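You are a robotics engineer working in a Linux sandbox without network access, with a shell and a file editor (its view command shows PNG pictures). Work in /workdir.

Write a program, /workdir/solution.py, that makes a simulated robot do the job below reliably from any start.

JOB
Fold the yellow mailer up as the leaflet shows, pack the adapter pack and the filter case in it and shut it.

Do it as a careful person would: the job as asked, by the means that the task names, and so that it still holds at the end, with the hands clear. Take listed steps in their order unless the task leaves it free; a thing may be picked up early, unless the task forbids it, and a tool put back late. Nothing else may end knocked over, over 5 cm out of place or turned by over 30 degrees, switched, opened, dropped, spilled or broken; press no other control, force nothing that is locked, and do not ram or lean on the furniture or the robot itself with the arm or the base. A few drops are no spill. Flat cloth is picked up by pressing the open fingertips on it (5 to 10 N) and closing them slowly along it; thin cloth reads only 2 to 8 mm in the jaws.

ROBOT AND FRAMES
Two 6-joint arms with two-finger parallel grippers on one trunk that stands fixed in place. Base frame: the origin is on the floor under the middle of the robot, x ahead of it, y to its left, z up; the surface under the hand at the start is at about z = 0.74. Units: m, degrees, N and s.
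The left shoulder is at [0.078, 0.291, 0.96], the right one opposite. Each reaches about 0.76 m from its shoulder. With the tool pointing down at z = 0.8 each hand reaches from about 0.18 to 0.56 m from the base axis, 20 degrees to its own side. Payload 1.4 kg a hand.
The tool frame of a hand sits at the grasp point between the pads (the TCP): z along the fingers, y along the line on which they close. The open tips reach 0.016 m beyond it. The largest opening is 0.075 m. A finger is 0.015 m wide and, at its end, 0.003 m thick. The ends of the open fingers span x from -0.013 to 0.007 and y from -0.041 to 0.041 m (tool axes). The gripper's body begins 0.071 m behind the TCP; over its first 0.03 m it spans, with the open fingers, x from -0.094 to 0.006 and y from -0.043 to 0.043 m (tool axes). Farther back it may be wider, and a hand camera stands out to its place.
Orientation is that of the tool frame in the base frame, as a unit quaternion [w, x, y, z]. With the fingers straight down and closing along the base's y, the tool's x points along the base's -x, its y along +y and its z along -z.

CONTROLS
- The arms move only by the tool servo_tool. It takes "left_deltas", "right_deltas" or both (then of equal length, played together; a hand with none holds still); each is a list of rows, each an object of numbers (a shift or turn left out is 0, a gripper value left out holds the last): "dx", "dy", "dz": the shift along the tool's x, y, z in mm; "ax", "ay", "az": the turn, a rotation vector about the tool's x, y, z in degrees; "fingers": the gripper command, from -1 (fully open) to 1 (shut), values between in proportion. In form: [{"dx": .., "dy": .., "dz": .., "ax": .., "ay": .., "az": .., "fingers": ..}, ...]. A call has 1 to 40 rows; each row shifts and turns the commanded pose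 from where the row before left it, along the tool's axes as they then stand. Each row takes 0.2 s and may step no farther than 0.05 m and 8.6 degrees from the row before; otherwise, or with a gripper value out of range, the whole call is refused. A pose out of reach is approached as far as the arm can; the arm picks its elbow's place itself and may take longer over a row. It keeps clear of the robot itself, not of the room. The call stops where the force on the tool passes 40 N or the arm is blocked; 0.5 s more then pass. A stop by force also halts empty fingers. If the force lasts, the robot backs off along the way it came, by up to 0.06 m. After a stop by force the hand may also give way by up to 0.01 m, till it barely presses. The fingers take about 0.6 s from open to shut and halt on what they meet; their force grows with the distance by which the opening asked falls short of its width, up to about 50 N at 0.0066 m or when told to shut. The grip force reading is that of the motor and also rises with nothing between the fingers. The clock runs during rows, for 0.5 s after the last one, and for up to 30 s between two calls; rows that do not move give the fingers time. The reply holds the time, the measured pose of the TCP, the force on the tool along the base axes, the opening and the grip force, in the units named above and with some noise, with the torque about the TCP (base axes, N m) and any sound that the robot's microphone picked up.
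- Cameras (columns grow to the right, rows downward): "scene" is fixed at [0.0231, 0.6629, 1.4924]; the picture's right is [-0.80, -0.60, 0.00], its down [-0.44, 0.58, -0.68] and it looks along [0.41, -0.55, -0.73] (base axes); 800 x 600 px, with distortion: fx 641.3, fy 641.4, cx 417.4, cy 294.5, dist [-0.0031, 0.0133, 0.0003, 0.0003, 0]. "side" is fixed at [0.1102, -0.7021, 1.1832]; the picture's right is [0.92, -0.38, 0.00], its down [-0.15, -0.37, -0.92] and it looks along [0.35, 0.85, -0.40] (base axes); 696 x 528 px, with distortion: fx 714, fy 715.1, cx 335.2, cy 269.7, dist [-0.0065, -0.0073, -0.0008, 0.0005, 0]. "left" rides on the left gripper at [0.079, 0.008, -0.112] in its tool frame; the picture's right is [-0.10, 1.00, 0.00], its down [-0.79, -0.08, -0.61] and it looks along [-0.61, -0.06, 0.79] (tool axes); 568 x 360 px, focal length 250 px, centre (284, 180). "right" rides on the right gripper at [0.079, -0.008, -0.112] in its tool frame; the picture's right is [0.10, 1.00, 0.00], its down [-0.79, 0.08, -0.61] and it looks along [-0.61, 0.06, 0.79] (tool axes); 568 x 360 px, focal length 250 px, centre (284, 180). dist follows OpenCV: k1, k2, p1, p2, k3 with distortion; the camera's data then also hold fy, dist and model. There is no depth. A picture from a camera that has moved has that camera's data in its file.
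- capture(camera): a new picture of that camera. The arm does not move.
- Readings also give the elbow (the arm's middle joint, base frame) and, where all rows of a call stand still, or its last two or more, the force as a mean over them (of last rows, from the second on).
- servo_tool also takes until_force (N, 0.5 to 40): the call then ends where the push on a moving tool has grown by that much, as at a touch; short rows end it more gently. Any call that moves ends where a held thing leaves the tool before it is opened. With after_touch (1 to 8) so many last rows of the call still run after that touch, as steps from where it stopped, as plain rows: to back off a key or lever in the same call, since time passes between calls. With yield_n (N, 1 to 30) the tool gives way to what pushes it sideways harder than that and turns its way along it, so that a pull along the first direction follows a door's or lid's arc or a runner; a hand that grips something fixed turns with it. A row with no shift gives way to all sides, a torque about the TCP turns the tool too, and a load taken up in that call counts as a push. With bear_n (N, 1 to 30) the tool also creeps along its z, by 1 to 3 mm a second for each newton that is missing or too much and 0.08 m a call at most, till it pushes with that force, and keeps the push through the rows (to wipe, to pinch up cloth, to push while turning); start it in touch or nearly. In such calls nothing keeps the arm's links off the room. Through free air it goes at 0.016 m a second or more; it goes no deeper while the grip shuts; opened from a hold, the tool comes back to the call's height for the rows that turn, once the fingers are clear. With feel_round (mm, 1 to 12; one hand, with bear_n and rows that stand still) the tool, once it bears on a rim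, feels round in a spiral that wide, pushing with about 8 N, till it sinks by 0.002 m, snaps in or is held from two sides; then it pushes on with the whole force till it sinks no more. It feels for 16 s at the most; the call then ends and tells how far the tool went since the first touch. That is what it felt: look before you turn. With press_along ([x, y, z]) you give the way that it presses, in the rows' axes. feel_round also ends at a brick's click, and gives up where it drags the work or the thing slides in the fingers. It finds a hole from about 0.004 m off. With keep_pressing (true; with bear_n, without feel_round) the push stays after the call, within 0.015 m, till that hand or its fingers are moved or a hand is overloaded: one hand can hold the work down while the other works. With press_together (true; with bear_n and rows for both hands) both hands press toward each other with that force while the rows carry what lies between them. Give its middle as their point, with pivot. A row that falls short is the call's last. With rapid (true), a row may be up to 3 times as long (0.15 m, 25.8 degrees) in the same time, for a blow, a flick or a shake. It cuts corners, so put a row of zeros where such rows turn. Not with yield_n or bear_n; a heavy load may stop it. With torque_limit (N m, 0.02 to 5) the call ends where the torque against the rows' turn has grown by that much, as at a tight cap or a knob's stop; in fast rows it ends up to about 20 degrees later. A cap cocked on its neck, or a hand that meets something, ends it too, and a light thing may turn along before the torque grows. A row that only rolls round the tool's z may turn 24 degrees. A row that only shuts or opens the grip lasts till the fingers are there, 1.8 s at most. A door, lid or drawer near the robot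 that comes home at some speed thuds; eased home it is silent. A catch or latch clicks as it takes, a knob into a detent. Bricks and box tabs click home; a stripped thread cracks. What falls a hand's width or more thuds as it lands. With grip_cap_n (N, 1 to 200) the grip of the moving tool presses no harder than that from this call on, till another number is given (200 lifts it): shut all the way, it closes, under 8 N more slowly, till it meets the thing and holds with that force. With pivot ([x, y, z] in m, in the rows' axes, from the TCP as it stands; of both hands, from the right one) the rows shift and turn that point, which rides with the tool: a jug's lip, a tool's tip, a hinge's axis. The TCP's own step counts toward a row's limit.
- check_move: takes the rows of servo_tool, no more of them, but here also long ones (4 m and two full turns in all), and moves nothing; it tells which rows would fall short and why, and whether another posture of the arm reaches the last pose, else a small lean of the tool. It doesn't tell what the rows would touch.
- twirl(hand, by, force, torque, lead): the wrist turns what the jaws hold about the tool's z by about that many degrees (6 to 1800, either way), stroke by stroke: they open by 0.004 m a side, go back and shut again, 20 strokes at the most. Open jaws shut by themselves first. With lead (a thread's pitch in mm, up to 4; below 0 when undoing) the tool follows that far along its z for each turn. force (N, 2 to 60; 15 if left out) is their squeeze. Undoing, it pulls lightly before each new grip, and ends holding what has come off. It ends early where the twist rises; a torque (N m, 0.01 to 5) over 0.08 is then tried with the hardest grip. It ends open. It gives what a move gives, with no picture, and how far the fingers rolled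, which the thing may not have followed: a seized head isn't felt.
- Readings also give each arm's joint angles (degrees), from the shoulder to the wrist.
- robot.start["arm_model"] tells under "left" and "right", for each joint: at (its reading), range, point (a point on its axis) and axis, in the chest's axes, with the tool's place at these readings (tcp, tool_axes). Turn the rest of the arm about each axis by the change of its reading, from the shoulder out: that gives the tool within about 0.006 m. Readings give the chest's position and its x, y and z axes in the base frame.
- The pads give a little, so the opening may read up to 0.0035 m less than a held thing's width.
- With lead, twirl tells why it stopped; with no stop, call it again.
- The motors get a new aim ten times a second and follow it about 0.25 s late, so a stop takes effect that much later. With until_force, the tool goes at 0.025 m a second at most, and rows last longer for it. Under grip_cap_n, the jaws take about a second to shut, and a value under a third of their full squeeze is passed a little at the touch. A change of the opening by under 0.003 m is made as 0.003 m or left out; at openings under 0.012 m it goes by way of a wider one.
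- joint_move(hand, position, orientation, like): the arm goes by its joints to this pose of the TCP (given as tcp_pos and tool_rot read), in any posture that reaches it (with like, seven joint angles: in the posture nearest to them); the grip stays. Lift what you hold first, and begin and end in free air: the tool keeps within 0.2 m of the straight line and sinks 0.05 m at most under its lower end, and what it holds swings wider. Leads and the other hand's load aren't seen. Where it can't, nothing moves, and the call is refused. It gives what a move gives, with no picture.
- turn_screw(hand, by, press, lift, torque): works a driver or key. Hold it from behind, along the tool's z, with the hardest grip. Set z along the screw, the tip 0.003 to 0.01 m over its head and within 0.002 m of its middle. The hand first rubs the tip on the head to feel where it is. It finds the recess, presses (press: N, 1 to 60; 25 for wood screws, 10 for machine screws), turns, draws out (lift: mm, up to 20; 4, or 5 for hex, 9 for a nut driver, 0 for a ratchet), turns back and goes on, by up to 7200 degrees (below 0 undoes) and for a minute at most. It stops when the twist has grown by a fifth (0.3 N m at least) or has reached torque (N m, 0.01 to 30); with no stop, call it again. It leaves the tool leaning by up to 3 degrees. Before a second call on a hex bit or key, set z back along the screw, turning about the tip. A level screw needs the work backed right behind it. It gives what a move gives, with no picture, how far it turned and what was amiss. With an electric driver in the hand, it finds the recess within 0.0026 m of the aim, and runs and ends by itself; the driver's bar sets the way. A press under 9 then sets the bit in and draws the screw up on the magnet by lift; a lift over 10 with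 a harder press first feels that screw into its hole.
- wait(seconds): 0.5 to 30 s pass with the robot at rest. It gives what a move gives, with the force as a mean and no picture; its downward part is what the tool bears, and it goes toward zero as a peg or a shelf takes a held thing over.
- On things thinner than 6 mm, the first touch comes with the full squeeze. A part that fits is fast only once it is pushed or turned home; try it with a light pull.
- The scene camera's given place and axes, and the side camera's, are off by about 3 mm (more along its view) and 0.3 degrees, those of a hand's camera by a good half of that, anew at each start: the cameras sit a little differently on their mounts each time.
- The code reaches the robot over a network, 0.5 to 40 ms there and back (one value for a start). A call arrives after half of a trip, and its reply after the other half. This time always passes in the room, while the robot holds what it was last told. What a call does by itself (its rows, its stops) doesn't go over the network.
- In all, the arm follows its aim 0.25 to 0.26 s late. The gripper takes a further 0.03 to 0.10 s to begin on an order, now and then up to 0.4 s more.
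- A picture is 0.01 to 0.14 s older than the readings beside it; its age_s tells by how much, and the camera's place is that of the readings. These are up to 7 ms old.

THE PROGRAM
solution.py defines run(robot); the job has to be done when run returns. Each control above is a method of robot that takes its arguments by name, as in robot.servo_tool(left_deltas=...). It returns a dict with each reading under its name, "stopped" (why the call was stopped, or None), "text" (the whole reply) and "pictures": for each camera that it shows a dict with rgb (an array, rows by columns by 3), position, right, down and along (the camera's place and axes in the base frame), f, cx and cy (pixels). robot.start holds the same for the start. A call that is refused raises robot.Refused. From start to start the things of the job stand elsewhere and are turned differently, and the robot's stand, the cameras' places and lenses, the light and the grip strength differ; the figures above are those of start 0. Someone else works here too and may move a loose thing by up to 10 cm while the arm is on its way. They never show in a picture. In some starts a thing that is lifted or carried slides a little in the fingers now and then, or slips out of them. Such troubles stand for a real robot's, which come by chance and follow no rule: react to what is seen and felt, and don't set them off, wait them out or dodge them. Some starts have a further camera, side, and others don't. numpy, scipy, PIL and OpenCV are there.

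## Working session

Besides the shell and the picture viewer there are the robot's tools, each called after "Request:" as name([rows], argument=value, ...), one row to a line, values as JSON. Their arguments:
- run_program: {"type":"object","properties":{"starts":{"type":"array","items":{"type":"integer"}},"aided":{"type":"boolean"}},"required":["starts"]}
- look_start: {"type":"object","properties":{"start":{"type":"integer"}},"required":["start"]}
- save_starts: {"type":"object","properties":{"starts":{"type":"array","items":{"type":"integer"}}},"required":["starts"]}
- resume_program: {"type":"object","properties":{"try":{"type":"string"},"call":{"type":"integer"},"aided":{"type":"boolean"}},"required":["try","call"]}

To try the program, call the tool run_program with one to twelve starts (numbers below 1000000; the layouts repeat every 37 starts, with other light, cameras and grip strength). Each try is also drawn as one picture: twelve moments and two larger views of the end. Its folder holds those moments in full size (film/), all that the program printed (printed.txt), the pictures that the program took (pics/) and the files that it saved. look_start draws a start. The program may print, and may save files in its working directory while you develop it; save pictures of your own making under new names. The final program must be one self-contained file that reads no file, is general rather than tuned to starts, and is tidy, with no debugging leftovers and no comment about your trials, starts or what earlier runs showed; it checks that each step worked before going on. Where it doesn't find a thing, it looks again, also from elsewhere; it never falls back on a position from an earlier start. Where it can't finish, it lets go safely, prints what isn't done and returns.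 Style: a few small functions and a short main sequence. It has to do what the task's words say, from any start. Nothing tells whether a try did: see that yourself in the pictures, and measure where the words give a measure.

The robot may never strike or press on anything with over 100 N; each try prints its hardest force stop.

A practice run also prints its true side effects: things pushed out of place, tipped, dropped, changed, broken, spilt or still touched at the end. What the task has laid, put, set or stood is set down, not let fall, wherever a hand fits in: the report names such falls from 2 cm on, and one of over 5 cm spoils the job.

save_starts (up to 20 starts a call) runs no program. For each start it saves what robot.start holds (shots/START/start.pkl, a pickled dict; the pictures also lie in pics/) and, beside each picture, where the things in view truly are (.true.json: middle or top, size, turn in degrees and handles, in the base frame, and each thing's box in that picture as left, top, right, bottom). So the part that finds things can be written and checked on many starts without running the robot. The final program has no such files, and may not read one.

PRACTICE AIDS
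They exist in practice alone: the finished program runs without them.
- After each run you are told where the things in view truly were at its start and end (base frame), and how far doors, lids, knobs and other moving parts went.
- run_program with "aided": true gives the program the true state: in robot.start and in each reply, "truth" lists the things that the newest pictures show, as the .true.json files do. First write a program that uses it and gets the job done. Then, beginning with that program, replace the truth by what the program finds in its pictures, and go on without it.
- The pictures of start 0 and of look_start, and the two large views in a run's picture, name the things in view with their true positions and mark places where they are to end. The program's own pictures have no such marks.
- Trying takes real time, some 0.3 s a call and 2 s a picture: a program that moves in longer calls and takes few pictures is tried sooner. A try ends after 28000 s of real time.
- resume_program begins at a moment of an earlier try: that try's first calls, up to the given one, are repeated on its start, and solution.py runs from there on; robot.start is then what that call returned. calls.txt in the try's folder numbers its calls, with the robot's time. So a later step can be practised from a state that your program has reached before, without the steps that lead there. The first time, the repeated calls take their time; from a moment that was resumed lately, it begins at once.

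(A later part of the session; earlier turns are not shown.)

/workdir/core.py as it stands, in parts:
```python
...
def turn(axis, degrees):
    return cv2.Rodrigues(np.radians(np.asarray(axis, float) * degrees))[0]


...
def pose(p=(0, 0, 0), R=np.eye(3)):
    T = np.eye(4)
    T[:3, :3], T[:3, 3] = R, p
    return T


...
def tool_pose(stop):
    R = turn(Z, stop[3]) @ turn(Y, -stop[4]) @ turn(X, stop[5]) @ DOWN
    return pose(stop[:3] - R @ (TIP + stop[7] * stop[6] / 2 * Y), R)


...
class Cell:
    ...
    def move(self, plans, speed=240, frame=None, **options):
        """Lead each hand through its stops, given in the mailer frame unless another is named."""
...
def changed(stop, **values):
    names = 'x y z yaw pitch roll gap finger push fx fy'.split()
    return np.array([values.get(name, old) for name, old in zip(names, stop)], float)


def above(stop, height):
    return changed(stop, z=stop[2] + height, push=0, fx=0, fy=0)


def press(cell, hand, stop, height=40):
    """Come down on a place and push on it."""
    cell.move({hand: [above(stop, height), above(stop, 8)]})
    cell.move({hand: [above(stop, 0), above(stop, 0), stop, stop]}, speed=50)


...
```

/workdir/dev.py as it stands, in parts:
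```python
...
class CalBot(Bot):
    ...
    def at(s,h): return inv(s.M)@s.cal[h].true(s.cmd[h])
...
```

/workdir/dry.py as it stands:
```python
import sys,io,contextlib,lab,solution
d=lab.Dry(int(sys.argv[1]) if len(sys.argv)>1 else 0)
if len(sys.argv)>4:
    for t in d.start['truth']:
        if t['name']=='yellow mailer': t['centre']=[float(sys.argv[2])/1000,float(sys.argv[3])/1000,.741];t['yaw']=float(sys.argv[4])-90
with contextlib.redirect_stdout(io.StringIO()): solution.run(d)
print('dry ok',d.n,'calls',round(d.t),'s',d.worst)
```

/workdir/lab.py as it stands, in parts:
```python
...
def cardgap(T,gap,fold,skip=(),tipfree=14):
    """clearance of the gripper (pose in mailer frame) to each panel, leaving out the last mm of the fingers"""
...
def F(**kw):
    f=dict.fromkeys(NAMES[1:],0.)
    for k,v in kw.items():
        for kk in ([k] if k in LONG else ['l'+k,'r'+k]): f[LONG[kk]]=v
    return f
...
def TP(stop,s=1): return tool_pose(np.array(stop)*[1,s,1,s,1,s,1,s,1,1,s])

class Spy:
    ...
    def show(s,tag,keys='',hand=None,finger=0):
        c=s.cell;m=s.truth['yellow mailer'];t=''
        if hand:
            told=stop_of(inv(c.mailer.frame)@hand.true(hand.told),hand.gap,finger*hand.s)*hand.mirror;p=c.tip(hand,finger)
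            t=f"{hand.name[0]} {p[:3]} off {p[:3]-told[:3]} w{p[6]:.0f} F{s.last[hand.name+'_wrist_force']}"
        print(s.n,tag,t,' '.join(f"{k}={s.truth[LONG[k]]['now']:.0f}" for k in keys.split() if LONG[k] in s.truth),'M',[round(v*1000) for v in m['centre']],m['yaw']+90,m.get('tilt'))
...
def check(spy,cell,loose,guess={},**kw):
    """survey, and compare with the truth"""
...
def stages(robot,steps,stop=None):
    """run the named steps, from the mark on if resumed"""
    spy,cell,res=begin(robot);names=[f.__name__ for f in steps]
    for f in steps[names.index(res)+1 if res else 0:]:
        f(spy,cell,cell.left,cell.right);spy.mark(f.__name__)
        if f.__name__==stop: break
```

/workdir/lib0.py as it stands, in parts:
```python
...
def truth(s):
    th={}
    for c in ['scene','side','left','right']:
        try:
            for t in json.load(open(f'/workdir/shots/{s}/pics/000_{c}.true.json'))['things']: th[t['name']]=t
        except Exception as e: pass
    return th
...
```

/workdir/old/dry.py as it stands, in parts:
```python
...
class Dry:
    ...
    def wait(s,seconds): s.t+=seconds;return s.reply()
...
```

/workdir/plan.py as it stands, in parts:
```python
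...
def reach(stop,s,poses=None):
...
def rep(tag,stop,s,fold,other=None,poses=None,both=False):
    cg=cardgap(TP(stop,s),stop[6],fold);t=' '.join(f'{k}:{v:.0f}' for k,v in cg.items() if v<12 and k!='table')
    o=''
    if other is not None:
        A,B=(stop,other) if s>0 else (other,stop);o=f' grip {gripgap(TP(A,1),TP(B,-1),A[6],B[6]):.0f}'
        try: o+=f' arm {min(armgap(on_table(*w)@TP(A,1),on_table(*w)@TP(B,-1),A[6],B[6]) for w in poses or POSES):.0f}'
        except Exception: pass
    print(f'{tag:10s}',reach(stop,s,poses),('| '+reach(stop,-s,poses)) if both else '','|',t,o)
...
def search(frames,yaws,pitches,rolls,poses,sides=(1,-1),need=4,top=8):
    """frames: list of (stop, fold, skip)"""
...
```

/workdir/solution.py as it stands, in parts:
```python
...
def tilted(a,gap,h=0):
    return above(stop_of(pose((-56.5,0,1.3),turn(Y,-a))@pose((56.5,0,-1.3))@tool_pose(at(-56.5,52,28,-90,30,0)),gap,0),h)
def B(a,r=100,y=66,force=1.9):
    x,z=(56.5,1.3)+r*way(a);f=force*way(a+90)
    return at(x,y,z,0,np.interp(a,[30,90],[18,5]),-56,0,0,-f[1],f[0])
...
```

```bash
cd /workdir; cat > p9.py <<'E'
from plan import *
poses=[(380,270,15),(400,200,10),(380,100,5),(340,150,10),(430,150,10)]
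for x,y,amax in ((-30,72,100),(-30,72,110),(-20,78,100)):
    print('floor',x,y,amax)
    search([(at(x,y,CARD),F(fw=85,fe=-6,bw=a),('floor','low','row')) for a in (60,85,amax)],range(-130,1,10),range(0,51,10),range(-50,41,10),poses,sides=(-1,),top=4)
for x,y,gap in ((0,185,0),(0,185,70),(0,140,70),(0,170,70)):
    print('flap',x,y,gap)
    search([(at(x,y,CARD,gap=gap),F(fw=85,fe=-6,bw=a),('floor','low','lwt','liw')) for a in (90,100,110,120,130,140,148)],range(-130,1,10) if gap==0 else (-90,),range(0,51,10),range(-50,41,10) if gap==0 else (0,),poses,sides=(-1,),top=4)
def stop(a,o,r=183,d=14):
    x,z=(56.5,1.3)+r*way(a);R=tool_pose(at(0,0,0,*o))[:3,:3]
    n=np.array([np.sin(np.radians(a)),0,-np.cos(np.radians(a))])
    return at(*(np.array([x,72.7,z])+d*R[:,2]+n*5),*o)
for a,o in ((4,(10,20,-50)),(30,(10,20,-50)),(60,(5,20,-50)),(90,(0,15,-50)),(120,(0,10,-50)),(148,(0,5,-50))):
    rep(str(a),stop(a,o),1,F(fw=85,bw=a),None,poses)
E
time python p9.py
```

```text
floor -30 72 100
  o=(-100, 40, 0) clear 12 (table) reach [31, 52, 52, 53, 50]
  o=(-100, 50, 0) clear 9 (table) reach [43, 43, 42, 43, 40]
  o=(-90, 50, 0) clear 8 (lfe) reach [49, 48, 47, 48, 44]
  o=(-120, 40, 10) clear 8 (fw) reach [31, 42, 40, 43, 33]
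floor -30 72 110
  o=(-110, 40, 10) clear 7 (fw) reach [46, 54, 53, 54, 47]
floor -20 78 100
  o=(-110, 30, 10) clear 12 (fw) reach [33, 53, 51, 54, 46]
  o=(-110, 40, 10) clear 11 (table) reach [42, 53, 51, 53, 45]
  o=(-100, 40, 10) clear 11 (table) reach [52, 58, 57, 59, 55]
  o=(-130, 40, 20) clear 10 (table) reach [37, 36, 33, 36, 27]
flap 0 185 0
  o=(-30, 20, -20) clear 13 (table) reach [41, 58, 64, 65, 54]
  o=(-30, 30, -10) clear 13 (table) reach [64, 72, 52, 54, 72]
  o=(-20, 20, -20) clear 13 (table) reach [50, 65, 63, 58, 62]
  o=(-20, 20, -10) clear 13 (llw) reach [49, 64, 60, 51, 63]
flap 0 185 70
  o=(-90, 40, 0) clear 12 (table) reach [52, 51, 49, 51, 46]
  o=(-90, 50, 0) clear 9 (table) reach [42, 41, 40, 41, 39]
flap 0 140 70
flap 0 170 70
  o=(-90, 50, 0) clear 9 (table) reach [43, 42, 40, 41, 40]
  o=(-90, 40, 0) clear 8 (llw) reach [53, 52, 51, 51, 49]
4          38(J3) 35(J3) 44(J5) 42(J5) 23(J3)  | lid:6 tf:-0 llw:12 
30         38(J5) 40(J5) 44(J5) 42(J5) 40(J3)  | lid:8 tf:-2 
60         36(J5) 38(J5) 41(J5) 40(J5) 40(J5)  | lid:8 tf:-3 
90         28(J4) 37(J5) 39(J5) 38(J5) 38(J5)  | lid:9 tf:0 
120        30(J4) 37(J5) 39(J5) 38(J5) 38(J5)  | lid:12 tf:1 
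148        40(J5) 38(J5) 31(J3) 22(J3) 38(J5)  | lid:8 tf:2 
real	0m29.359s
user	0m29.148s
sys	0m0.342s
```

```bash
cd /workdir; python - <<'E'
s=open('solution.py').read()
i=s.index('def B(a')
s=s[:i]+'''def B(a,force=1.0,d=16):
    o=np.interp(a,[30,90],[10,0]),np.interp(a,[60,148],[20,5]),-50
    x,z=(56.5,1.3)+185*way(a)+5*way(a-90);f=force*way(a+90)
    return at(*((x,72.7,z)+d*tool_pose(at(0,0,0,*o))[:3,2]),*o,0,0,-f[1],f[0],-1 if force else 0)
hold=at(-20,78,CARD,-105,40,10,0,0,20);flap=at(0,185,CARD,-90,42,0,70,0,25)
def back1(spy,cell,L,R):
    g=tilted(5,40);u=B(7.5,0);print(u)
    cell.move({R:[changed(above(g,70),y=90),above(g,40),g],L:[at(130,200,120,10,20,-50),changed(u,y=100,z=40)]})
    cell.move({R:[tilted(5,0)]*4+[tilted(30,0,120)]},grip_cap_n=25);spy.show('tilt','fw bw',R);print(spy.truth.get('tuck flap'))
    cell.move({L:[changed(u,y=95),u]},speed=80);spy.show('under','fw bw llw',L)
    cell.move({R:[tilted(10,0,15),tilted(5,0),tilted(5,40),tilted(5,40),tilted(5,40,50)]});spy.show('let go','fw bw llw',L)
    cell.move({R:[changed(hold,z=85,y=120,x=-45,push=0)]})
    press(cell,R,hold,60);spy.show('hold','fw bw llw tf',R)
    for aa in ((10,20,35),(50,65),(80,95,104)):
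        cell.move({L:[B(a) for a in aa]},speed=160);spy.show(aa[-1],'fw bw lid llw tf',L)
    cell.reply=spy.wait(seconds=4)
    cell.move({L:[B(a) for a in (90,75,60,45,35)]});spy.show('back','fw bw lid llw tf',L)
def back2(spy,cell,L,R):
    cell.move({R:[above(hold,0),above(hold,10),above(flap,15)]})
    press(cell,R,flap,10);spy.show('hold','fw bw llw',R)
    for aa in ((45,60,75),(90,105,120),(135,149)):
        cell.move({L:[B(a) for a in aa]},speed=160);spy.show(aa[-1],'fw bw lid llw row lbe tf',L)
    cell.reply=spy.wait(seconds=15);spy.show('held','fw bw lid lbe',L)
    cell.move({L:[B(a) for a in (135,120,105,90,75,62)]+[changed(B(62,0),y=170),at(0,200,190,0,10,-50)]})
    cell.move({R:[above(flap,0),above(flap,100)]})
    check(spy,cell,'fw fe bw be lid lw tf',dict(bw=80))
def run(robot): stages(robot,[cal,caught,front,back1,back2])
'''
open('solution.py','w').write(s)
E
python dry.py 0
```

```text
dry ok 43 calls 102 s [24.8 44.2 31.2  2.7 15.1]!! 1 cal 6 grip,arm,shelf,limL,limR [  inf 139.8 172.    2.7  15.1] rows [0 0 0 0 0] [19. 16. 92. 72. 90. 19.]
```

Request:
resume_program(try="runs/039_start0", call=41, aided=true)

```text
start 0: the program ran to its end; ended at 136 s after 24 calls; force stops 0; side effects: none; picture: runs/045_start0/film.png
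truly, at the start (base frame, m): yellow mailer middle [0.395, 0.176, 0.741], turned -80.0 degrees; adapter pack middle [0.385, -0.105, 0.753], turned -3.0 degrees; yellow mailer inside top [0.399, 0.177, 0.743], turned -80.0 degrees; filter case middle [0.379, -0.195, 0.752], turned -3.0 degrees; goods tray middle [0.382, -0.15, 0.746], turned -3.0 degrees; yellow mailer right inner wall middle [0.427, -0.007, 0.741], turned to 0.0 degrees (shut 90.0, open 0.0); yellow mailer right front ear middle [0.33, 0.053, 0.741], turned to -0.0 degrees (shut 90.0, open 0.0); yellow mailer right wall top middle [0.422, 0.026, 0.741], turned to 0.0 degrees (shut 90.0, open 0.0); yellow mailer right outer wall middle [0.416, 0.059, 0.741], turned to -0.0 degrees (shut 90.0, open 0.0); yellow mailer front wall middle [0.309, 0.161, 0.741], turned to 0.0 degrees (shut 90.0, open 0.0); yellow mailer left front ear middle [0.291, 0.269, 0.741], turned to -0.0 degrees (shut 90.0, open 0.0); yellow mailer left outer wall middle [0.374, 0.293, 0.741], turned to -0.0 degrees (shut 90.0, open 0.0); yellow mailer right back ear middle [0.498, 0.083, 0.741], turned to 0.0 degrees (shut 90.0, open 0.0); yellow mailer back wall middle [0.481, 0.191, 0.741], turned to -0.0 degrees (shut 90.0, open 0.0); yellow mailer left wall top middle [0.368, 0.327, 0.741], turned to 0.0 degrees (shut 90.0, open 0.0); yellow mailer left inner wall middle [0.362, 0.359, 0.741], turned to 0.0 degrees (shut 90.0, open 0.0)
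truly, at the end (base frame, m): yellow mailer middle [0.392, 0.172, 0.748], turned -81.0 degrees; adapter pack middle [0.385, -0.105, 0.753], turned -3.0 degrees; yellow mailer inside top [0.396, 0.173, 0.749], turned -81.0 degrees; filter case middle [0.379, -0.195, 0.752], turned -3.0 degrees; yellow mailer right front ear middle [0.35, 0.055, 0.783], turned to -5.6 degrees (shut 90.0, open 0.0); yellow mailer left front ear middle [0.317, 0.272, 0.783], turned to -5.6 degrees (shut 90.0, open 0.0); yellow mailer right outer wall middle [0.41, 0.055, 0.748], turned to 0.0 degrees (shut 90.0, open 0.0); yellow mailer right wall top middle [0.415, 0.021, 0.748], turned to -0.4 degrees (shut 90.0, open 0.0); yellow mailer left wall top middle [0.369, 0.323, 0.748], turned to -0.1 degrees (shut 90.0, open 0.0); yellow mailer left outer wall middle [0.374, 0.29, 0.748], turned to 0.2 degrees (shut 90.0, open 0.0); yellow mailer right inner wall middle [0.42, -0.012, 0.748], turned to 0.4 degrees (shut 90.0, open 0.0); yellow mailer left inner wall middle [0.364, 0.356, 0.748], turned to -0.1 degrees (shut 90.0, open 0.0); yellow mailer front wall middle [0.336, 0.164, 0.784], turned to 82.0 degrees (shut 90.0, open 0.0); yellow mailer right back ear middle [0.493, 0.076, 0.742], turned to 0.0 degrees (shut 90.0, open 0.0); yellow mailer left back ear middle [0.46, 0.294, 0.742], turned to 0.0 degrees (shut 90.0, open 0.0); goods tray middle [0.382, -0.15, 0.746], turned -3.0 degrees
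truly, parts that move: yellow mailer right inner wall turns from 90 (shut) to 0 (open) degrees: 0 at the start, -0.1 to 0.5 on the way, 0.4 at the end; yellow mailer right front ear turns from 90 (shut) to 0 (open) degrees: -0 at the start, -5.6 to -0 on the way, -5.6 at the end; yellow mailer right wall top turns from 90 (shut) to 0 (open) degrees: 0 at the start, -0.4 to 0 on the way, -0.4 at the end; yellow mailer right outer wall turns from 90 (shut) to 0 (open) degrees: -0 at the start, -0 to 0.7 on the way, 0 at the end; yellow mailer front wall turns from 90 (shut) to 0 (open) degrees: 0 at the start, 0 to 85 on the way, 82 at the end; yellow mailer left front ear turns from 90 (shut) to 0 (open) degrees: -0 at the start, -5.6 to -0 on the way, -5.6 at the end; yellow mailer left outer wall turns from 90 (shut) to 0 (open) degrees: -0 at the start, -0 to 0.3 on the way, 0.2 at the end; yellow mailer right back ear turns from 90 (shut) to 0 (open) degrees: 0 at the start, 0 to 0 on the way, 0 at the end
resumed at front 41
[246.2  61.2  10.8  10.   20.  -50.    0.    0.   -0.   -0.    0. ]
43 tilt r [-72.4  53.7 139.6] off [-2.6  1.7 -4.8] w2 F[1.1, 1.3, -2.5] fw=48 bw=-0 M [388, 175, 842] 10.0 13
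{'name': 'yellow mailer tuck flap', 'centre': [0.632, 0.217, 0.783], 'handles': [[0.65, 0.22, 0.779]], 'moves': 'turns', 'axis': [0.17, -0.99, 0.01], 'pivot': [0.606, 0.213, 0.789], 'now': -0.0, 'shut_open': [90.0, 0.0]}
44 under l [245.4  61.3  10.3] off [-0.7  0.1 -0.5] w0 F[6.4, 2.9, -2.2] fw=48 bw=-0 llw=0 M [389, 174, 843] 10.0 13
45 let go l [245.8  61.8   9.9] off [-0.4  0.5 -0.9] w0 F[5.2, 1.9, -1.8] fw=82 bw=2 llw=0 M [392, 173, 743] 9.0 1
48 hold r [-23.1  80.8  -0.4] off [ 23.4 -26.8  26. ] w0 F[-0.9, -2.8, 21.7] fw=82 bw=2 llw=0 tf=0 M [392, 173, 741] 8.0 0
49 35 l [220.5  62.3  92.4] off [ 5.6  3.6 -3.3] w0 F[9.1, 3.5, -2.9] fw=82 bw=21 lid=12 llw=0 tf=0 M [392, 173, 742] 8.0 0
50 65 l [141.5  58.2 157.5] off [ 0.6 -0.4 -0.7] w0 F[7.3, 2.7, -0.9] fw=82 bw=7 lid=-2 llw=0 tf=0 M [392, 173, 741] 8.0 0
51 104 l [ 16.5  59.  172. ] off [ 0.4 -0.2 -0.3] w0 F[5.4, 1.1, -0.9] fw=82 bw=7 lid=-2 llw=0 tf=0 M [392, 173, 741] 8.0 0
53 back l [214.1  58.2  97.4] off [-0.7 -0.5  1.8] w0 F[2.3, 1.0, 0.2] fw=82 bw=7 lid=-2 llw=0 tf=0 M [392, 173, 741] 8.0 0
MARK back1 call 53 t=103.2
56 hold r [ -5.8 187.5  -1.6] off [ 20.5 -24.   23.9] w70 F[0.0, -3.0, 24.1] fw=82 bw=7 llw=0 M [392, 172, 742] 9.0 0
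57 75 l [111.4  59.3 168.2] off [ 1.3  0.6 -1.6] w0 F[4.9, 2.1, -0.5] fw=82 bw=7 lid=-2 llw=0 row=-0 lbe=0 tf=0 M [392, 172, 742] 9.0 0
58 120 l [-31.7  60.1 154.7] off [0.7 0.5 0.8] w0 F[4.2, 2.4, -0.8] fw=82 bw=7 lid=-2 llw=0 row=-0 lbe=0 tf=0 M [392, 172, 742] 9.0 0
59 149 l [-100.1   60.5   91.2] off [0.1 0.4 0.8] w0 F[0.5, -0.5, 2.1] fw=82 bw=7 lid=-2 llw=0 row=-0 lbe=0 tf=0 M [392, 172, 742] 9.0 0
60 held l [-100.7   60.3   90.8] off [-0.5  0.2  0.4] w0 F[-0.2, -0.7, 0.6] fw=82 bw=7 lid=-2 lbe=0 M [392, 172, 742] 8.0 0
65 survey 0.23 [399.  160.7   8.1] [392. 172.   9.] fw=88/82 lfe=-4/-6 rfe=-9/-6 bw=87/7 lbe=4/0 rbe=3/0 lid=0/-2 llw=-2/0 rlw=3/0 tf=0/0
MARK back2 call 65 t=136.3
```

```bash
cd /workdir; sed -i 's/def B(a,force=1.0,d=16)/def B(a,force=1.2,d=30)/; s/185\*way(a)+5\*way(a-90)/190*way(a)+7*way(a-90)/; s/u=B(7.5,0)/u=B(10.5,0)/; s/tilted(30,0,120)/tilted(30,0,132)/; s/((10,20,35)/((12,20,35)/' solution.py; python dry.py 0
```

```text
dry ok 43 calls 102 s [24.8 44.2 26.5  2.7 15.1]!! 1 cal 6 grip,arm,shelf,limL,limR [  inf 139.8 172.    2.7  15.1] rows [0 0 0 0 0] [19. 16. 92. 72. 90. 19.]
```

Request:
resume_program(try="runs/039_start0", call=41, aided=true)

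```text
start 0: the program ran to its end; ended at 137 s after 24 calls; force stops 0; side effects: none; picture: runs/046_start0/film.png
truly, at the start (base frame, m): yellow mailer middle [0.395, 0.176, 0.741], turned -80.0 degrees; adapter pack middle [0.385, -0.105, 0.753], turned -3.0 degrees; yellow mailer inside top [0.399, 0.177, 0.743], turned -80.0 degrees; filter case middle [0.379, -0.195, 0.752], turned -3.0 degrees; goods tray middle [0.382, -0.15, 0.746], turned -3.0 degrees; yellow mailer right inner wall middle [0.427, -0.007, 0.741], turned to 0.0 degrees (shut 90.0, open 0.0); yellow mailer right front ear middle [0.33, 0.053, 0.741], turned to -0.0 degrees (shut 90.0, open 0.0); yellow mailer right wall top middle [0.422, 0.026, 0.741], turned to 0.0 degrees (shut 90.0, open 0.0); yellow mailer right outer wall middle [0.416, 0.059, 0.741], turned to -0.0 degrees (shut 90.0, open 0.0); yellow mailer front wall middle [0.309, 0.161, 0.741], turned to 0.0 degrees (shut 90.0, open 0.0); yellow mailer left front ear middle [0.291, 0.269, 0.741], turned to -0.0 degrees (shut 90.0, open 0.0); yellow mailer left outer wall middle [0.374, 0.293, 0.741], turned to -0.0 degrees (shut 90.0, open 0.0); yellow mailer right back ear middle [0.498, 0.083, 0.741], turned to 0.0 degrees (shut 90.0, open 0.0); yellow mailer back wall middle [0.481, 0.191, 0.741], turned to -0.0 degrees (shut 90.0, open 0.0); yellow mailer left wall top middle [0.368, 0.327, 0.741], turned to 0.0 degrees (shut 90.0, open 0.0); yellow mailer left inner wall middle [0.362, 0.359, 0.741], turned to 0.0 degrees (shut 90.0, open 0.0)
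truly, at the end (base frame, m): yellow mailer middle [0.398, 0.172, 0.742], turned -85.0 degrees; adapter pack middle [0.384, -0.106, 0.753], turned -3.0 degrees; yellow mailer inside top [0.402, 0.173, 0.743], turned -85.0 degrees; filter case middle [0.379, -0.195, 0.752], turned -3.0 degrees; yellow mailer right front ear middle [0.347, 0.057, 0.77], turned to -5.6 degrees (shut 90.0, open 0.0); yellow mailer left front ear middle [0.326, 0.276, 0.77], turned to -5.6 degrees (shut 90.0, open 0.0); yellow mailer right outer wall middle [0.409, 0.054, 0.742], turned to 0.0 degrees (shut 90.0, open 0.0); yellow mailer right wall top middle [0.412, 0.02, 0.742], turned to -0.4 degrees (shut 90.0, open 0.0); yellow mailer right inner wall middle [0.416, -0.013, 0.742], turned to 0.4 degrees (shut 90.0, open 0.0); yellow mailer left wall top middle [0.384, 0.325, 0.742], turned to -0.1 degrees (shut 90.0, open 0.0); yellow mailer left outer wall middle [0.387, 0.291, 0.742], turned to 0.1 degrees (shut 90.0, open 0.0); yellow mailer front wall middle [0.339, 0.167, 0.772], turned to 84.8 degrees (shut 90.0, open 0.0); yellow mailer left inner wall middle [0.38, 0.358, 0.742], turned to -0.0 degrees (shut 90.0, open 0.0); yellow mailer right back ear middle [0.494, 0.071, 0.742], turned to 0.0 degrees (shut 90.0, open 0.0); yellow mailer left back ear middle [0.473, 0.29, 0.742], turned to 0.0 degrees (shut 90.0, open 0.0); goods tray middle [0.382, -0.15, 0.746], turned -3.0 degrees
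truly, parts that move: yellow mailer right inner wall turns from 90 (shut) to 0 (open) degrees: 0 at the start, -0.1 to 0.5 on the way, 0.4 at the end; yellow mailer right front ear turns from 90 (shut) to 0 (open) degrees: -0 at the start, -5.6 to -0 on the way, -5.6 at the end; yellow mailer right wall top turns from 90 (shut) to 0 (open) degrees: 0 at the start, -0.4 to 0 on the way, -0.4 at the end; yellow mailer right outer wall turns from 90 (shut) to 0 (open) degrees: -0 at the start, -0.1 to 0.1 on the way, 0 at the end; yellow mailer front wall turns from 90 (shut) to 0 (open) degrees: 0 at the start, 0 to 85 on the way, 84.8 at the end; yellow mailer left front ear turns from 90 (shut) to 0 (open) degrees: -0 at the start, -5.6 to -0 on the way, -5.6 at the end; yellow mailer left outer wall turns from 90 (shut) to 0 (open) degrees: -0 at the start, -0 to 0.1 on the way, 0.1 at the end; yellow mailer right back ear turns from 90 (shut) to 0 (open) degrees: 0 at the start, 0 to 0 on the way, 0 at the end
resumed at front 41
[255.1  51.2  10.9  10.   20.  -50.    0.    0.   -0.   -0.    0. ]
43 tilt r [-72.5  53.4 151.8] off [-2.6  1.4 -4.6] w2 F[2.8, 4.3, -1.2] fw=48 bw=0 M [388, 175, 854] 10.0 13
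{'name': 'yellow mailer tuck flap', 'centre': [0.631, 0.217, 0.795], 'handles': [[0.65, 0.22, 0.791]], 'moves': 'turns', 'axis': [0.17, -0.99, 0.01], 'pivot': [0.605, 0.213, 0.801], 'now': -0.0, 'shut_open': [90.0, 0.0]}
44 under l [254.2  50.9  10.1] off [-0.9 -0.3 -0.9] w0 F[6.3, 1.4, -1.2] fw=48 bw=-0 llw=0 M [388, 175, 854] 10.0 13
45 let go l [254.3  51.    9.7] off [-0.8 -0.2 -1.2] w0 F[4.0, 1.5, -1.4] fw=85 bw=-0 llw=0 M [397, 171, 742] 6.0 0
48 hold r [-23.7  80.8  -0.8] off [ 22.8 -26.8  25.5] w0 F[0.2, -1.9, 21.3] fw=85 bw=-0 llw=0 tf=-0 M [398, 171, 741] 5.0 0
49 35 l [225.2  48.2  87.6] off [ 0.6 -0.2 -1.1] w0 F[-1.4, -0.7, -1.0] fw=85 bw=-0 lid=0 llw=0 tf=-0 M [398, 171, 741] 5.0 0
50 65 l [149.   46.6 152.3] off [ 0.8 -1.3 -1.2] w0 F[7.4, 2.3, -2.0] fw=85 bw=-0 lid=0 llw=0 tf=-0 M [398, 171, 741] 5.0 0
51 104 l [ 18.7  48.3 169. ] off [ 0.5 -0.3  0.3] w0 F[2.1, 0.4, 2.0] fw=85 bw=-0 lid=0 llw=0 tf=-0 M [398, 171, 741] 5.0 0
53 back l [223.6  48.5  89.4] off [-1.   0.2  0.7] w0 F[-9.1, -3.0, 1.4] fw=85 bw=-0 lid=0 llw=0 tf=-0 M [398, 171, 741] 5.0 0
MARK back1 call 53 t=103.6
56 hold r [ -5.4 188.2  -1.6] off [ 20.8 -23.2  23.8] w70 F[4.0, -2.3, 25.4] fw=85 bw=-0 llw=0 M [398, 172, 742] 5.0 0
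57 75 l [117.3  48.1 164.3] off [ 1.2  0.1 -1.2] w0 F[6.2, 1.6, -0.3] fw=85 bw=-0 lid=0 llw=0 row=-0 lbe=0 tf=-0 M [398, 172, 742] 5.0 0
58 120 l [-31.3  48.9 151.8] off [ 0.9 -0.1  1.6] w0 F[3.7, 1.8, -0.7] fw=85 bw=-0 lid=0 llw=0 row=-0 lbe=0 tf=-0 M [398, 172, 742] 5.0 0
59 149 l [-102.5   49.2   86.5] off [ 0.5 -0.5  1. ] w0 F[0.3, -0.3, 2.4] fw=85 bw=-0 lid=0 llw=0 row=-0 lbe=0 tf=-0 M [398, 172, 742] 5.0 0
60 held l [-102.9   49.2   86.4] off [ 0.1 -0.4  0.9] w0 F[0.0, -0.6, 1.0] fw=85 bw=-0 lid=0 lbe=0 M [398, 172, 742] 5.0 0
65 survey 0.35 [399.8 165.3   5.3] [398. 172.   5.] fw=84/85 lfe=-4/-6 rfe=-5/-6 bw=86/-0 lbe=5/0 rbe=-3/0 lid=-0/0 llw=6/0 rlw=-2/0 tf=0/-0
MARK back2 call 65 t=137.1
```

```bash
cd /workdir; cat > p9.py <<'E'
from plan import *
poses=[(380,270,15),(400,200,10),(380,100,5),(340,150,10),(430,150,10)]
def B(a,o,d=30):
    x,z=(56.5,1.3)+190*way(a)+(2+6*way(a-90)[0])*way(a-90)
    return at(*((x,72.7,z)+d*tool_pose(at(0,0,0,*o))[:3,2]),*o,75,1)
for o in ((10,10,-62),(20,5,-62),(20,10,-60),(15,15,-58)):
  print(o,B(8,o)[:3],tool_pose(at(0,0,0,*o))[:3,1])
  for a in (8,30,60,80,100,120,148):
    oo=np.r_[np.interp(a,[30,90],[o[0],0]),np.interp(a,[60,148],[o[1],5]),np.interp(a,[30,90],[o[2],-50])]
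    st=B(a,oo);rep(str(a),st,1,F(fw=85,bw=a),None,poses)
    if a==8: print(cardgap(TP(st),75,F(fw=85,bw=a))['table'])
E
time python p9.py
```

```text
(10, 10, -62) [252.1  47.   11.1] [ 0.1  0.5 -0.9]
8          far far 31(J5) 29(J5) far  | tf:1 
14.262392021727749
30         23(J3) 23(J3) 31(J5) 29(J5) 7(J3)  | tf:2 
60         24(J4) 32(J4) 35(J5) 34(J5) 34(J5)  | tf:2 
80         22(J4) 30(J4) 38(J5) 37(J5) 37(J4)  | lid:10 tf:3 
100        25(J4) 34(J4) 40(J5) 39(J5) 39(J5)  | lid:8 tf:2 
120        31(J4) 38(J5) 41(J5) 39(J5) 40(J5)  | lid:9 tf:-1 
148        39(J5) 38(J3) 30(J3) 20(J3) 39(J3)  | lid:4 tf:-7 llw:12 
(20, 5, -62) [255.3  48.2  10.9] [-0.1  0.5 -0.9]
8          29(J5) 27(J3) 35(J5) 33(J5) 9(J3)  | tf:1 
14.492984792759152
30         29(J5) 31(J5) 36(J5) 33(J5) 34(J3)  | tf:2 
60         27(J4) 33(J5) 36(J5) 35(J5) 35(J5)  | tf:2 
80         20(J4) 27(J4) 38(J5) 37(J5) 34(J4)  | lid:9 tf:3 
100        22(J4) 30(J4) 40(J5) 39(J5) 38(J4)  | lid:8 tf:2 
120        29(J4) 38(J5) 40(J5) 39(J5) 39(J5)  | lid:9 tf:-2 
148        39(J5) 38(J3) 30(J3) 20(J3) 39(J3)  | lid:4 tf:-7 llw:12 
(20, 10, -60) [256.4  49.2  10.2] [-0.   0.5 -0.9]
8          32(J5) 35(J5) 39(J5) 37(J5) 24(J3)  | tf:1 
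13.869750257385455
30         32(J5) 34(J5) 39(J5) 37(J5) 38(J5)  | tf:2 
60         33(J5) 35(J5) 39(J5) 37(J5) 38(J5)  | tf:2 
80         25(J4) 33(J4) 39(J5) 38(J5) 38(J5)  | lid:10 tf:3 
100        25(J4) 34(J4) 40(J5) 39(J5) 39(J5)  | lid:8 tf:2 
120        31(J4) 38(J5) 41(J5) 39(J5) 40(J5)  | lid:9 tf:-1 
148        39(J5) 38(J3) 30(J3) 20(J3) 39(J3)  | lid:4 tf:-7 llw:12 
(15, 15, -58) [255.6  49.2   9.6] [ 0.1  0.6 -0.8]
8          33(J5) 35(J5) 39(J5) 37(J5) 21(J3)  | tf:1 
13.355193796459218
30         33(J5) 35(J5) 39(J5) 37(J5) 38(J3)  | tf:2 
60         34(J5) 36(J5) 40(J5) 38(J5) 38(J5)  | tf:3 
80         30(J4) 37(J5) 40(J5) 39(J5) 39(J5)  | lid:11 tf:3 
100        28(J4) 37(J4) 41(J5) 39(J5) 40(J5)  | lid:8 tf:3 
120        32(J4) 38(J5) 41(J5) 40(J5) 40(J5)  | lid:9 tf:-1 
148        39(J5) 38(J3) 30(J3) 20(J3) 39(J3)  | lid:4 tf:-7 llw:12 
real	0m2.014s
user	0m1.500s
sys	0m0.435s
```

```bash
cd /workdir; cat > p9.py <<'E'
from plan import *
from solution import tilted
poses=[(380,270,15),(400,200,10),(380,100,5),(340,150,10),(430,150,10)]
def B(a,o,d=30):
    x,z=(56.5,1.3)+190*way(a)+(2+6*way(a-90)[0])*way(a-90)
    return at(*((x,72.7,z)+d*tool_pose(at(0,0,0,*o))[:3,2]),*o,75,1)
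for roll,h in ((30,120),(38,80),(45,45)):
    print(roll,h,reach(tilted(roll,0,h),-1,poses))
    tilt=43-roll
    M=pose((-56.5,0,h),turn(Y,tilt))@pose((56.5,0,0))
    for o in ((20,10,-60),(10,15,-58),(0,20,-58)):
        out=[]
        for y in (0,25,50,75,100):
            st=B(8,o);st[1]+=y;g=cardgap(inv(M)@TP(st),75,F(fw=48),tipfree=0);g.pop('table');k=min(g,key=g.get);out.append(f'{k}:{g[k]:.0f}')
        print('  ',o,out,reach(st,1,poses))
E
time python p9.py
```

```text
30 120 69(J3) 71(J6) 51(J3) 56(J3) 65(J6)
   (20, 10, -60) ['llw:-13', 'llw:3', 'llw:20', 'tf:27', 'tf:45'] far far 33(J5) 31(J5) far
   (10, 15, -58) ['llw:-17', 'llw:9', 'tf:17', 'tf:20', 'llw:35'] far far 29(J3) 30(J5) far
   (0, 20, -58) ['llw:-6', 'tf:12', 'tf:12', 'lid:14', 'llw:21'] far far far 28(J5) far
38 80 68(J6) 64(J3) 41(J3) 46(J3) 56(J3)
   (20, 10, -60) ['llw:-1', 'llw:10', 'tf:19', 'tf:24', 'tf:43'] far far 33(J5) 31(J5) far
   (10, 15, -58) ['llw:-7', 'tf:15', 'tf:15', 'tf:18', 'llw:31'] far far 29(J3) 30(J5) far
   (0, 20, -58) ['llw:5', 'lid:12', 'lid:12', 'llw:13', 'llw:18'] far far far 28(J5) far
45 45 65(J6) 58(J3) 35(J3) 40(J3)S15 49(J3)
   (20, 10, -60) ['llw:8', 'llw:14', 'tf:16', 'tf:21', 'tf:42'] far far 33(J5) 31(J5) far
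   (10, 15, -58) ['llw:2', 'tf:14', 'tf:14', 'tf:17', 'llw:32'] far far 29(J3) 30(J5) far
   (0, 20, -58) ['llw:8', 'lid:12', 'lid:12', 'llw:14', 'llw:19'] far far far 28(J5) far
real	0m1.499s
user	0m1.416s
sys	0m0.264s
```

```bash
cd /workdir; python - <<'E'
s=open('solution.py').read()
i=s.index('def B(a');j=s.index('hold=at(-20,78')
s=s[:i]+'''def B(a,force=1.2,d=30):
    o=np.interp(a,[30,90],[15,0]),np.interp(a,[30,60,148],[14,14,5]),np.interp(a,[30,90],[-59,-50])
    x,z=(56.5,1.3)+190*way(a)+(2+8*way(a-90)[0])*way(a-90);f=force*way(a+90)
    return at(*((x,72.7,z)+d*tool_pose(at(0,0,0,*o))[:3,2]),*o,75,1,-f[1],f[0])
'''+s[j:]
s=s.replace('u=B(10.5,0)','u=B(8,0)').replace('L:[at(130,200,120,10,20,-50),changed(u,y=100,z=40)]','L:[at(130,200,120,10,20,-50,75,1),changed(u,y=92,z=30)]').replace('tilted(30,0,132)','tilted(45,0,50)').replace('changed(u,y=95),u','changed(u,y=90),u').replace('((12,20,35)','((10,20,35)').replace("changed(B(62,0),y=170),at(0,200,190,0,10,-50)","changed(B(62,0),y=170),at(0,200,190,0,10,-50,75,1)").replace("tf',L)","tf',L,1)").replace("llw',L)","llw',L,1)").replace("lbe',L)","lbe',L,1)")
open('solution.py','w').write(s)
E
python dry.py 0
```

```text
dry ok 43 calls 103 s [24.8 44.2 37.5  2.7 15.1]!! 1 cal 6 grip,arm,shelf,limL,limR [  inf 139.8 172.    2.7  15.1] rows [0 0 0 0 0] [19. 16. 92. 72. 90. 19.]
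```

Request:
resume_program(try="runs/039_start0", call=41, aided=true)

```text
start 0: the program ran to its end; ended at 139 s after 24 calls; force stops 0; side effects: none; picture: runs/047_start0/film.png
truly, at the start (base frame, m): yellow mailer middle [0.395, 0.176, 0.741], turned -80.0 degrees; adapter pack middle [0.385, -0.105, 0.753], turned -3.0 degrees; yellow mailer inside top [0.399, 0.177, 0.743], turned -80.0 degrees; filter case middle [0.379, -0.195, 0.752], turned -3.0 degrees; goods tray middle [0.382, -0.15, 0.746], turned -3.0 degrees; yellow mailer right inner wall middle [0.427, -0.007, 0.741], turned to 0.0 degrees (shut 90.0, open 0.0); yellow mailer right front ear middle [0.33, 0.053, 0.741], turned to -0.0 degrees (shut 90.0, open 0.0); yellow mailer right wall top middle [0.422, 0.026, 0.741], turned to 0.0 degrees (shut 90.0, open 0.0); yellow mailer right outer wall middle [0.416, 0.059, 0.741], turned to -0.0 degrees (shut 90.0, open 0.0); yellow mailer front wall middle [0.309, 0.161, 0.741], turned to 0.0 degrees (shut 90.0, open 0.0); yellow mailer left front ear middle [0.291, 0.269, 0.741], turned to -0.0 degrees (shut 90.0, open 0.0); yellow mailer left outer wall middle [0.374, 0.293, 0.741], turned to -0.0 degrees (shut 90.0, open 0.0); yellow mailer right back ear middle [0.498, 0.083, 0.741], turned to 0.0 degrees (shut 90.0, open 0.0); yellow mailer back wall middle [0.481, 0.191, 0.741], turned to -0.0 degrees (shut 90.0, open 0.0); yellow mailer left wall top middle [0.368, 0.327, 0.741], turned to 0.0 degrees (shut 90.0, open 0.0); yellow mailer left inner wall middle [0.362, 0.359, 0.741], turned to 0.0 degrees (shut 90.0, open 0.0)
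truly, at the end (base frame, m): yellow mailer middle [0.393, 0.178, 0.742], turned -80.0 degrees; adapter pack middle [0.385, -0.105, 0.753], turned -3.0 degrees; yellow mailer inside top [0.397, 0.179, 0.743], turned -80.0 degrees; filter case middle [0.379, -0.195, 0.752], turned -3.0 degrees; yellow mailer right front ear middle [0.352, 0.059, 0.77], turned to -5.6 degrees (shut 90.0, open 0.0); yellow mailer left front ear middle [0.313, 0.275, 0.77], turned to -5.6 degrees (shut 90.0, open 0.0); yellow mailer left wall top middle [0.366, 0.328, 0.742], turned to 0.0 degrees (shut 90.0, open 0.0); yellow mailer left outer wall middle [0.372, 0.295, 0.742], turned to 0.2 degrees (shut 90.0, open 0.0); yellow mailer right outer wall middle [0.415, 0.061, 0.742], turned to -0.1 degrees (shut 90.0, open 0.0); yellow mailer right wall top middle [0.421, 0.028, 0.742], turned to -0.2 degrees (shut 90.0, open 0.0); yellow mailer left lid wing middle [0.474, 0.294, 0.849], turned to 0.3 degrees (shut 90.0, open 0.0); yellow mailer left inner wall middle [0.36, 0.361, 0.742], turned to -0.0 degrees (shut 90.0, open 0.0); yellow mailer right inner wall middle [0.427, -0.005, 0.742], turned to 0.6 degrees (shut 90.0, open 0.0); yellow mailer right lid wing middle [0.51, 0.098, 0.849], turned to 0.1 degrees (shut 90.0, open 0.0); yellow mailer front wall middle [0.335, 0.167, 0.772], turned to 84.2 degrees (shut 90.0, open 0.0); yellow mailer left back ear middle [0.442, 0.298, 0.768], turned to -0.8 degrees (shut 90.0, open 0.0)
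truly, parts that move: yellow mailer right inner wall turns from 90 (shut) to 0 (open) degrees: 0 at the start, 0 to 0.7 on the way, 0.6 at the end; yellow mailer right front ear turns from 90 (shut) to 0 (open) degrees: -0 at the start, -5.6 to -0 on the way, -5.6 at the end; yellow mailer right wall top turns from 90 (shut) to 0 (open) degrees: 0 at the start, -0.6 to 0 on the way, -0.2 at the end; yellow mailer right outer wall turns from 90 (shut) to 0 (open) degrees: -0 at the start, -0.6 to 1 on the way, -0.1 at the end; yellow mailer front wall turns from 90 (shut) to 0 (open) degrees: 0 at the start, 0 to 85 on the way, 84.2 at the end; yellow mailer left front ear turns from 90 (shut) to 0 (open) degrees: -0 at the start, -5.6 to -0 on the way, -5.6 at the end; yellow mailer left outer wall turns from 90 (shut) to 0 (open) degrees: -0 at the start, -0 to 0.2 on the way, 0.2 at the end; yellow mailer right back ear turns from 90 (shut) to 0 (open) degrees: 0 at the start, -6.1 to 0 on the way, -0.8 at the end
resumed at front 41
[255.4  48.8   9.7  15.   14.  -59.   75.    1.   -0.   -0.    0. ]
43 tilt r [-77.7  53.2  65.4] off [-2.3  1.2 -4.8] w2 F[0.0, -1.0, -0.1] fw=46 bw=0 M [391, 175, 785] 10.0 0
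{'name': 'yellow mailer tuck flap', 'centre': [0.642, 0.219, 0.786], 'handles': [[0.66, 0.223, 0.786]], 'moves': 'turns', 'axis': [0.18, -0.98, 0.01], 'pivot': [0.615, 0.215, 0.786], 'now': -0.0, 'shut_open': [90.0, 0.0]}
44 under l [254.6  47.9   7.6] off [-0.8 -0.9 -2. ] w74 F[6.0, 2.5, -2.9] fw=46 bw=-0 llw=0 M [391, 175, 786] 10.0 1
45 let go l [254.3  48.    8.1] off [-1.  -0.9 -1.6] w74 F[5.3, 0.9, -1.6] fw=84 bw=1 llw=0 M [394, 176, 744] 10.0 2
48 hold r [-24.4  81.3  -0.8] off [ 22.1 -26.3  25.6] w0 F[-1.5, -2.7, 22.8] fw=84 bw=4 llw=0 tf=0 M [394, 176, 741] 10.0 0
49 35 l [227.   49.5  88.5] off [ 2.6  1.9 -2.5] w75 F[11.0, 3.5, -3.8] fw=84 bw=24 lid=12 llw=0 tf=0 M [394, 176, 742] 10.0 1
50 65 l [154.1  50.8 150.7] off [ 5.2  2.7 -2. ] w75 F[-5.3, -1.8, -1.7] fw=84 bw=54 lid=11 llw=0 tf=0 M [394, 176, 742] 10.0 0
51 104 l [ 25.   49.9 167.9] off [ 5.5  0.3 -0.5] w74 F[5.6, 3.5, -0.9] fw=84 bw=96 lid=9 llw=0 tf=-1 M [393, 176, 741] 10.0 0
53 back l [223.5  47.5  91.5] off [-1.  -0.1  0.5] w74 F[6.8, 1.2, -1.0] fw=84 bw=42 lid=-0 llw=0 tf=-0 M [393, 177, 741] 10.0 0
MARK back1 call 53 t=104.9
56 hold r [ -6.4 187.7  -1.8] off [ 19.9 -23.8  23.7] w71 F[-0.8, -3.2, 25.7] fw=84 bw=41 llw=0 M [394, 178, 742] 10.0 0
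57 75 l [119.4  49.1 163.6] off [ 2.2  0.6 -0.8] w74 F[0.4, -0.3, -1.8] fw=84 bw=71 lid=2 llw=0 row=0 lbe=0 tf=-0 M [394, 178, 742] 10.0 0
58 120 l [-27.5  49.4 150. ] off [ 4.1 -0.6 -0.4] w74 F[4.1, 2.4, -0.4] fw=84 bw=71 lid=6 llw=0 row=-0 lbe=0 tf=-1 M [394, 178, 741] 10.0 0
59 149 l [-92.5  49.8  85.6] off [11.3 -0.8  1.5] w74 F[2.2, 1.9, 3.2] fw=84 bw=71 lid=22 llw=0 row=-0 lbe=0 tf=-1 M [394, 178, 742] 10.0 0
60 held l [-93.6  50.1  84.8] off [10.1 -0.5  0.7] w74 F[2.9, -0.6, -0.6] fw=84 bw=71 lid=21 lbe=0 M [393, 178, 742] 10.0 0
65 survey 0.65 [394.9 172.4   9.9] [393. 178.  10.] fw=84/84 lfe=-4/-6 rfe=-6/-6 bw=64/64 lbe=-2/-1 rbe=-1/-1 lid=8/7 llw=-1/0 rlw=1/0 tf=-2/-1
MARK back2 call 65 t=138.7
```

```bash
cd /workdir; ls runs/047_start0/film runs/047_start0/pics | head -60; cat runs/047_start0/calls.txt | cut -c1-150 | tail -26
```

```text
runs/047_start0/film:
00_76s.png
01_83s.png
02_83s.png
03_89s.png
04_94s.png
05_103s.png
06_103s.png
07_110s.png
08_131s.png
09_139s.png
10_139s.png
11_139s.png

runs/047_start0/pics:
055_right.json
055_right.png
085_left.json
085_left.png
086_right.json
086_right.png
40 76.5 s capture
41 76.5 s capture
42 79.3 s servo_tool
43 83.4 s servo_tool
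44 85.0 s servo_tool
45 88.5 s servo_tool
46 90.3 s servo_tool
47 91.6 s servo_tool
48 93.8 s servo_tool
49 95.2 s servo_tool
50 96.5 s servo_tool
51 98.1 s servo_tool
52 102.7 s wait
53 104.9 s servo_tool
54 106.8 s servo_tool
55 107.8 s servo_tool
56 110.1 s servo_tool
57 111.9 s servo_tool
58 113.7 s servo_tool
59 115.0 s servo_tool
60 130.6 s wait
61 134.6 s servo_tool
62 136.2 s servo_tool
63 138.7 s servo_tool
64 138.8 s capture
65 138.8 s capture
```

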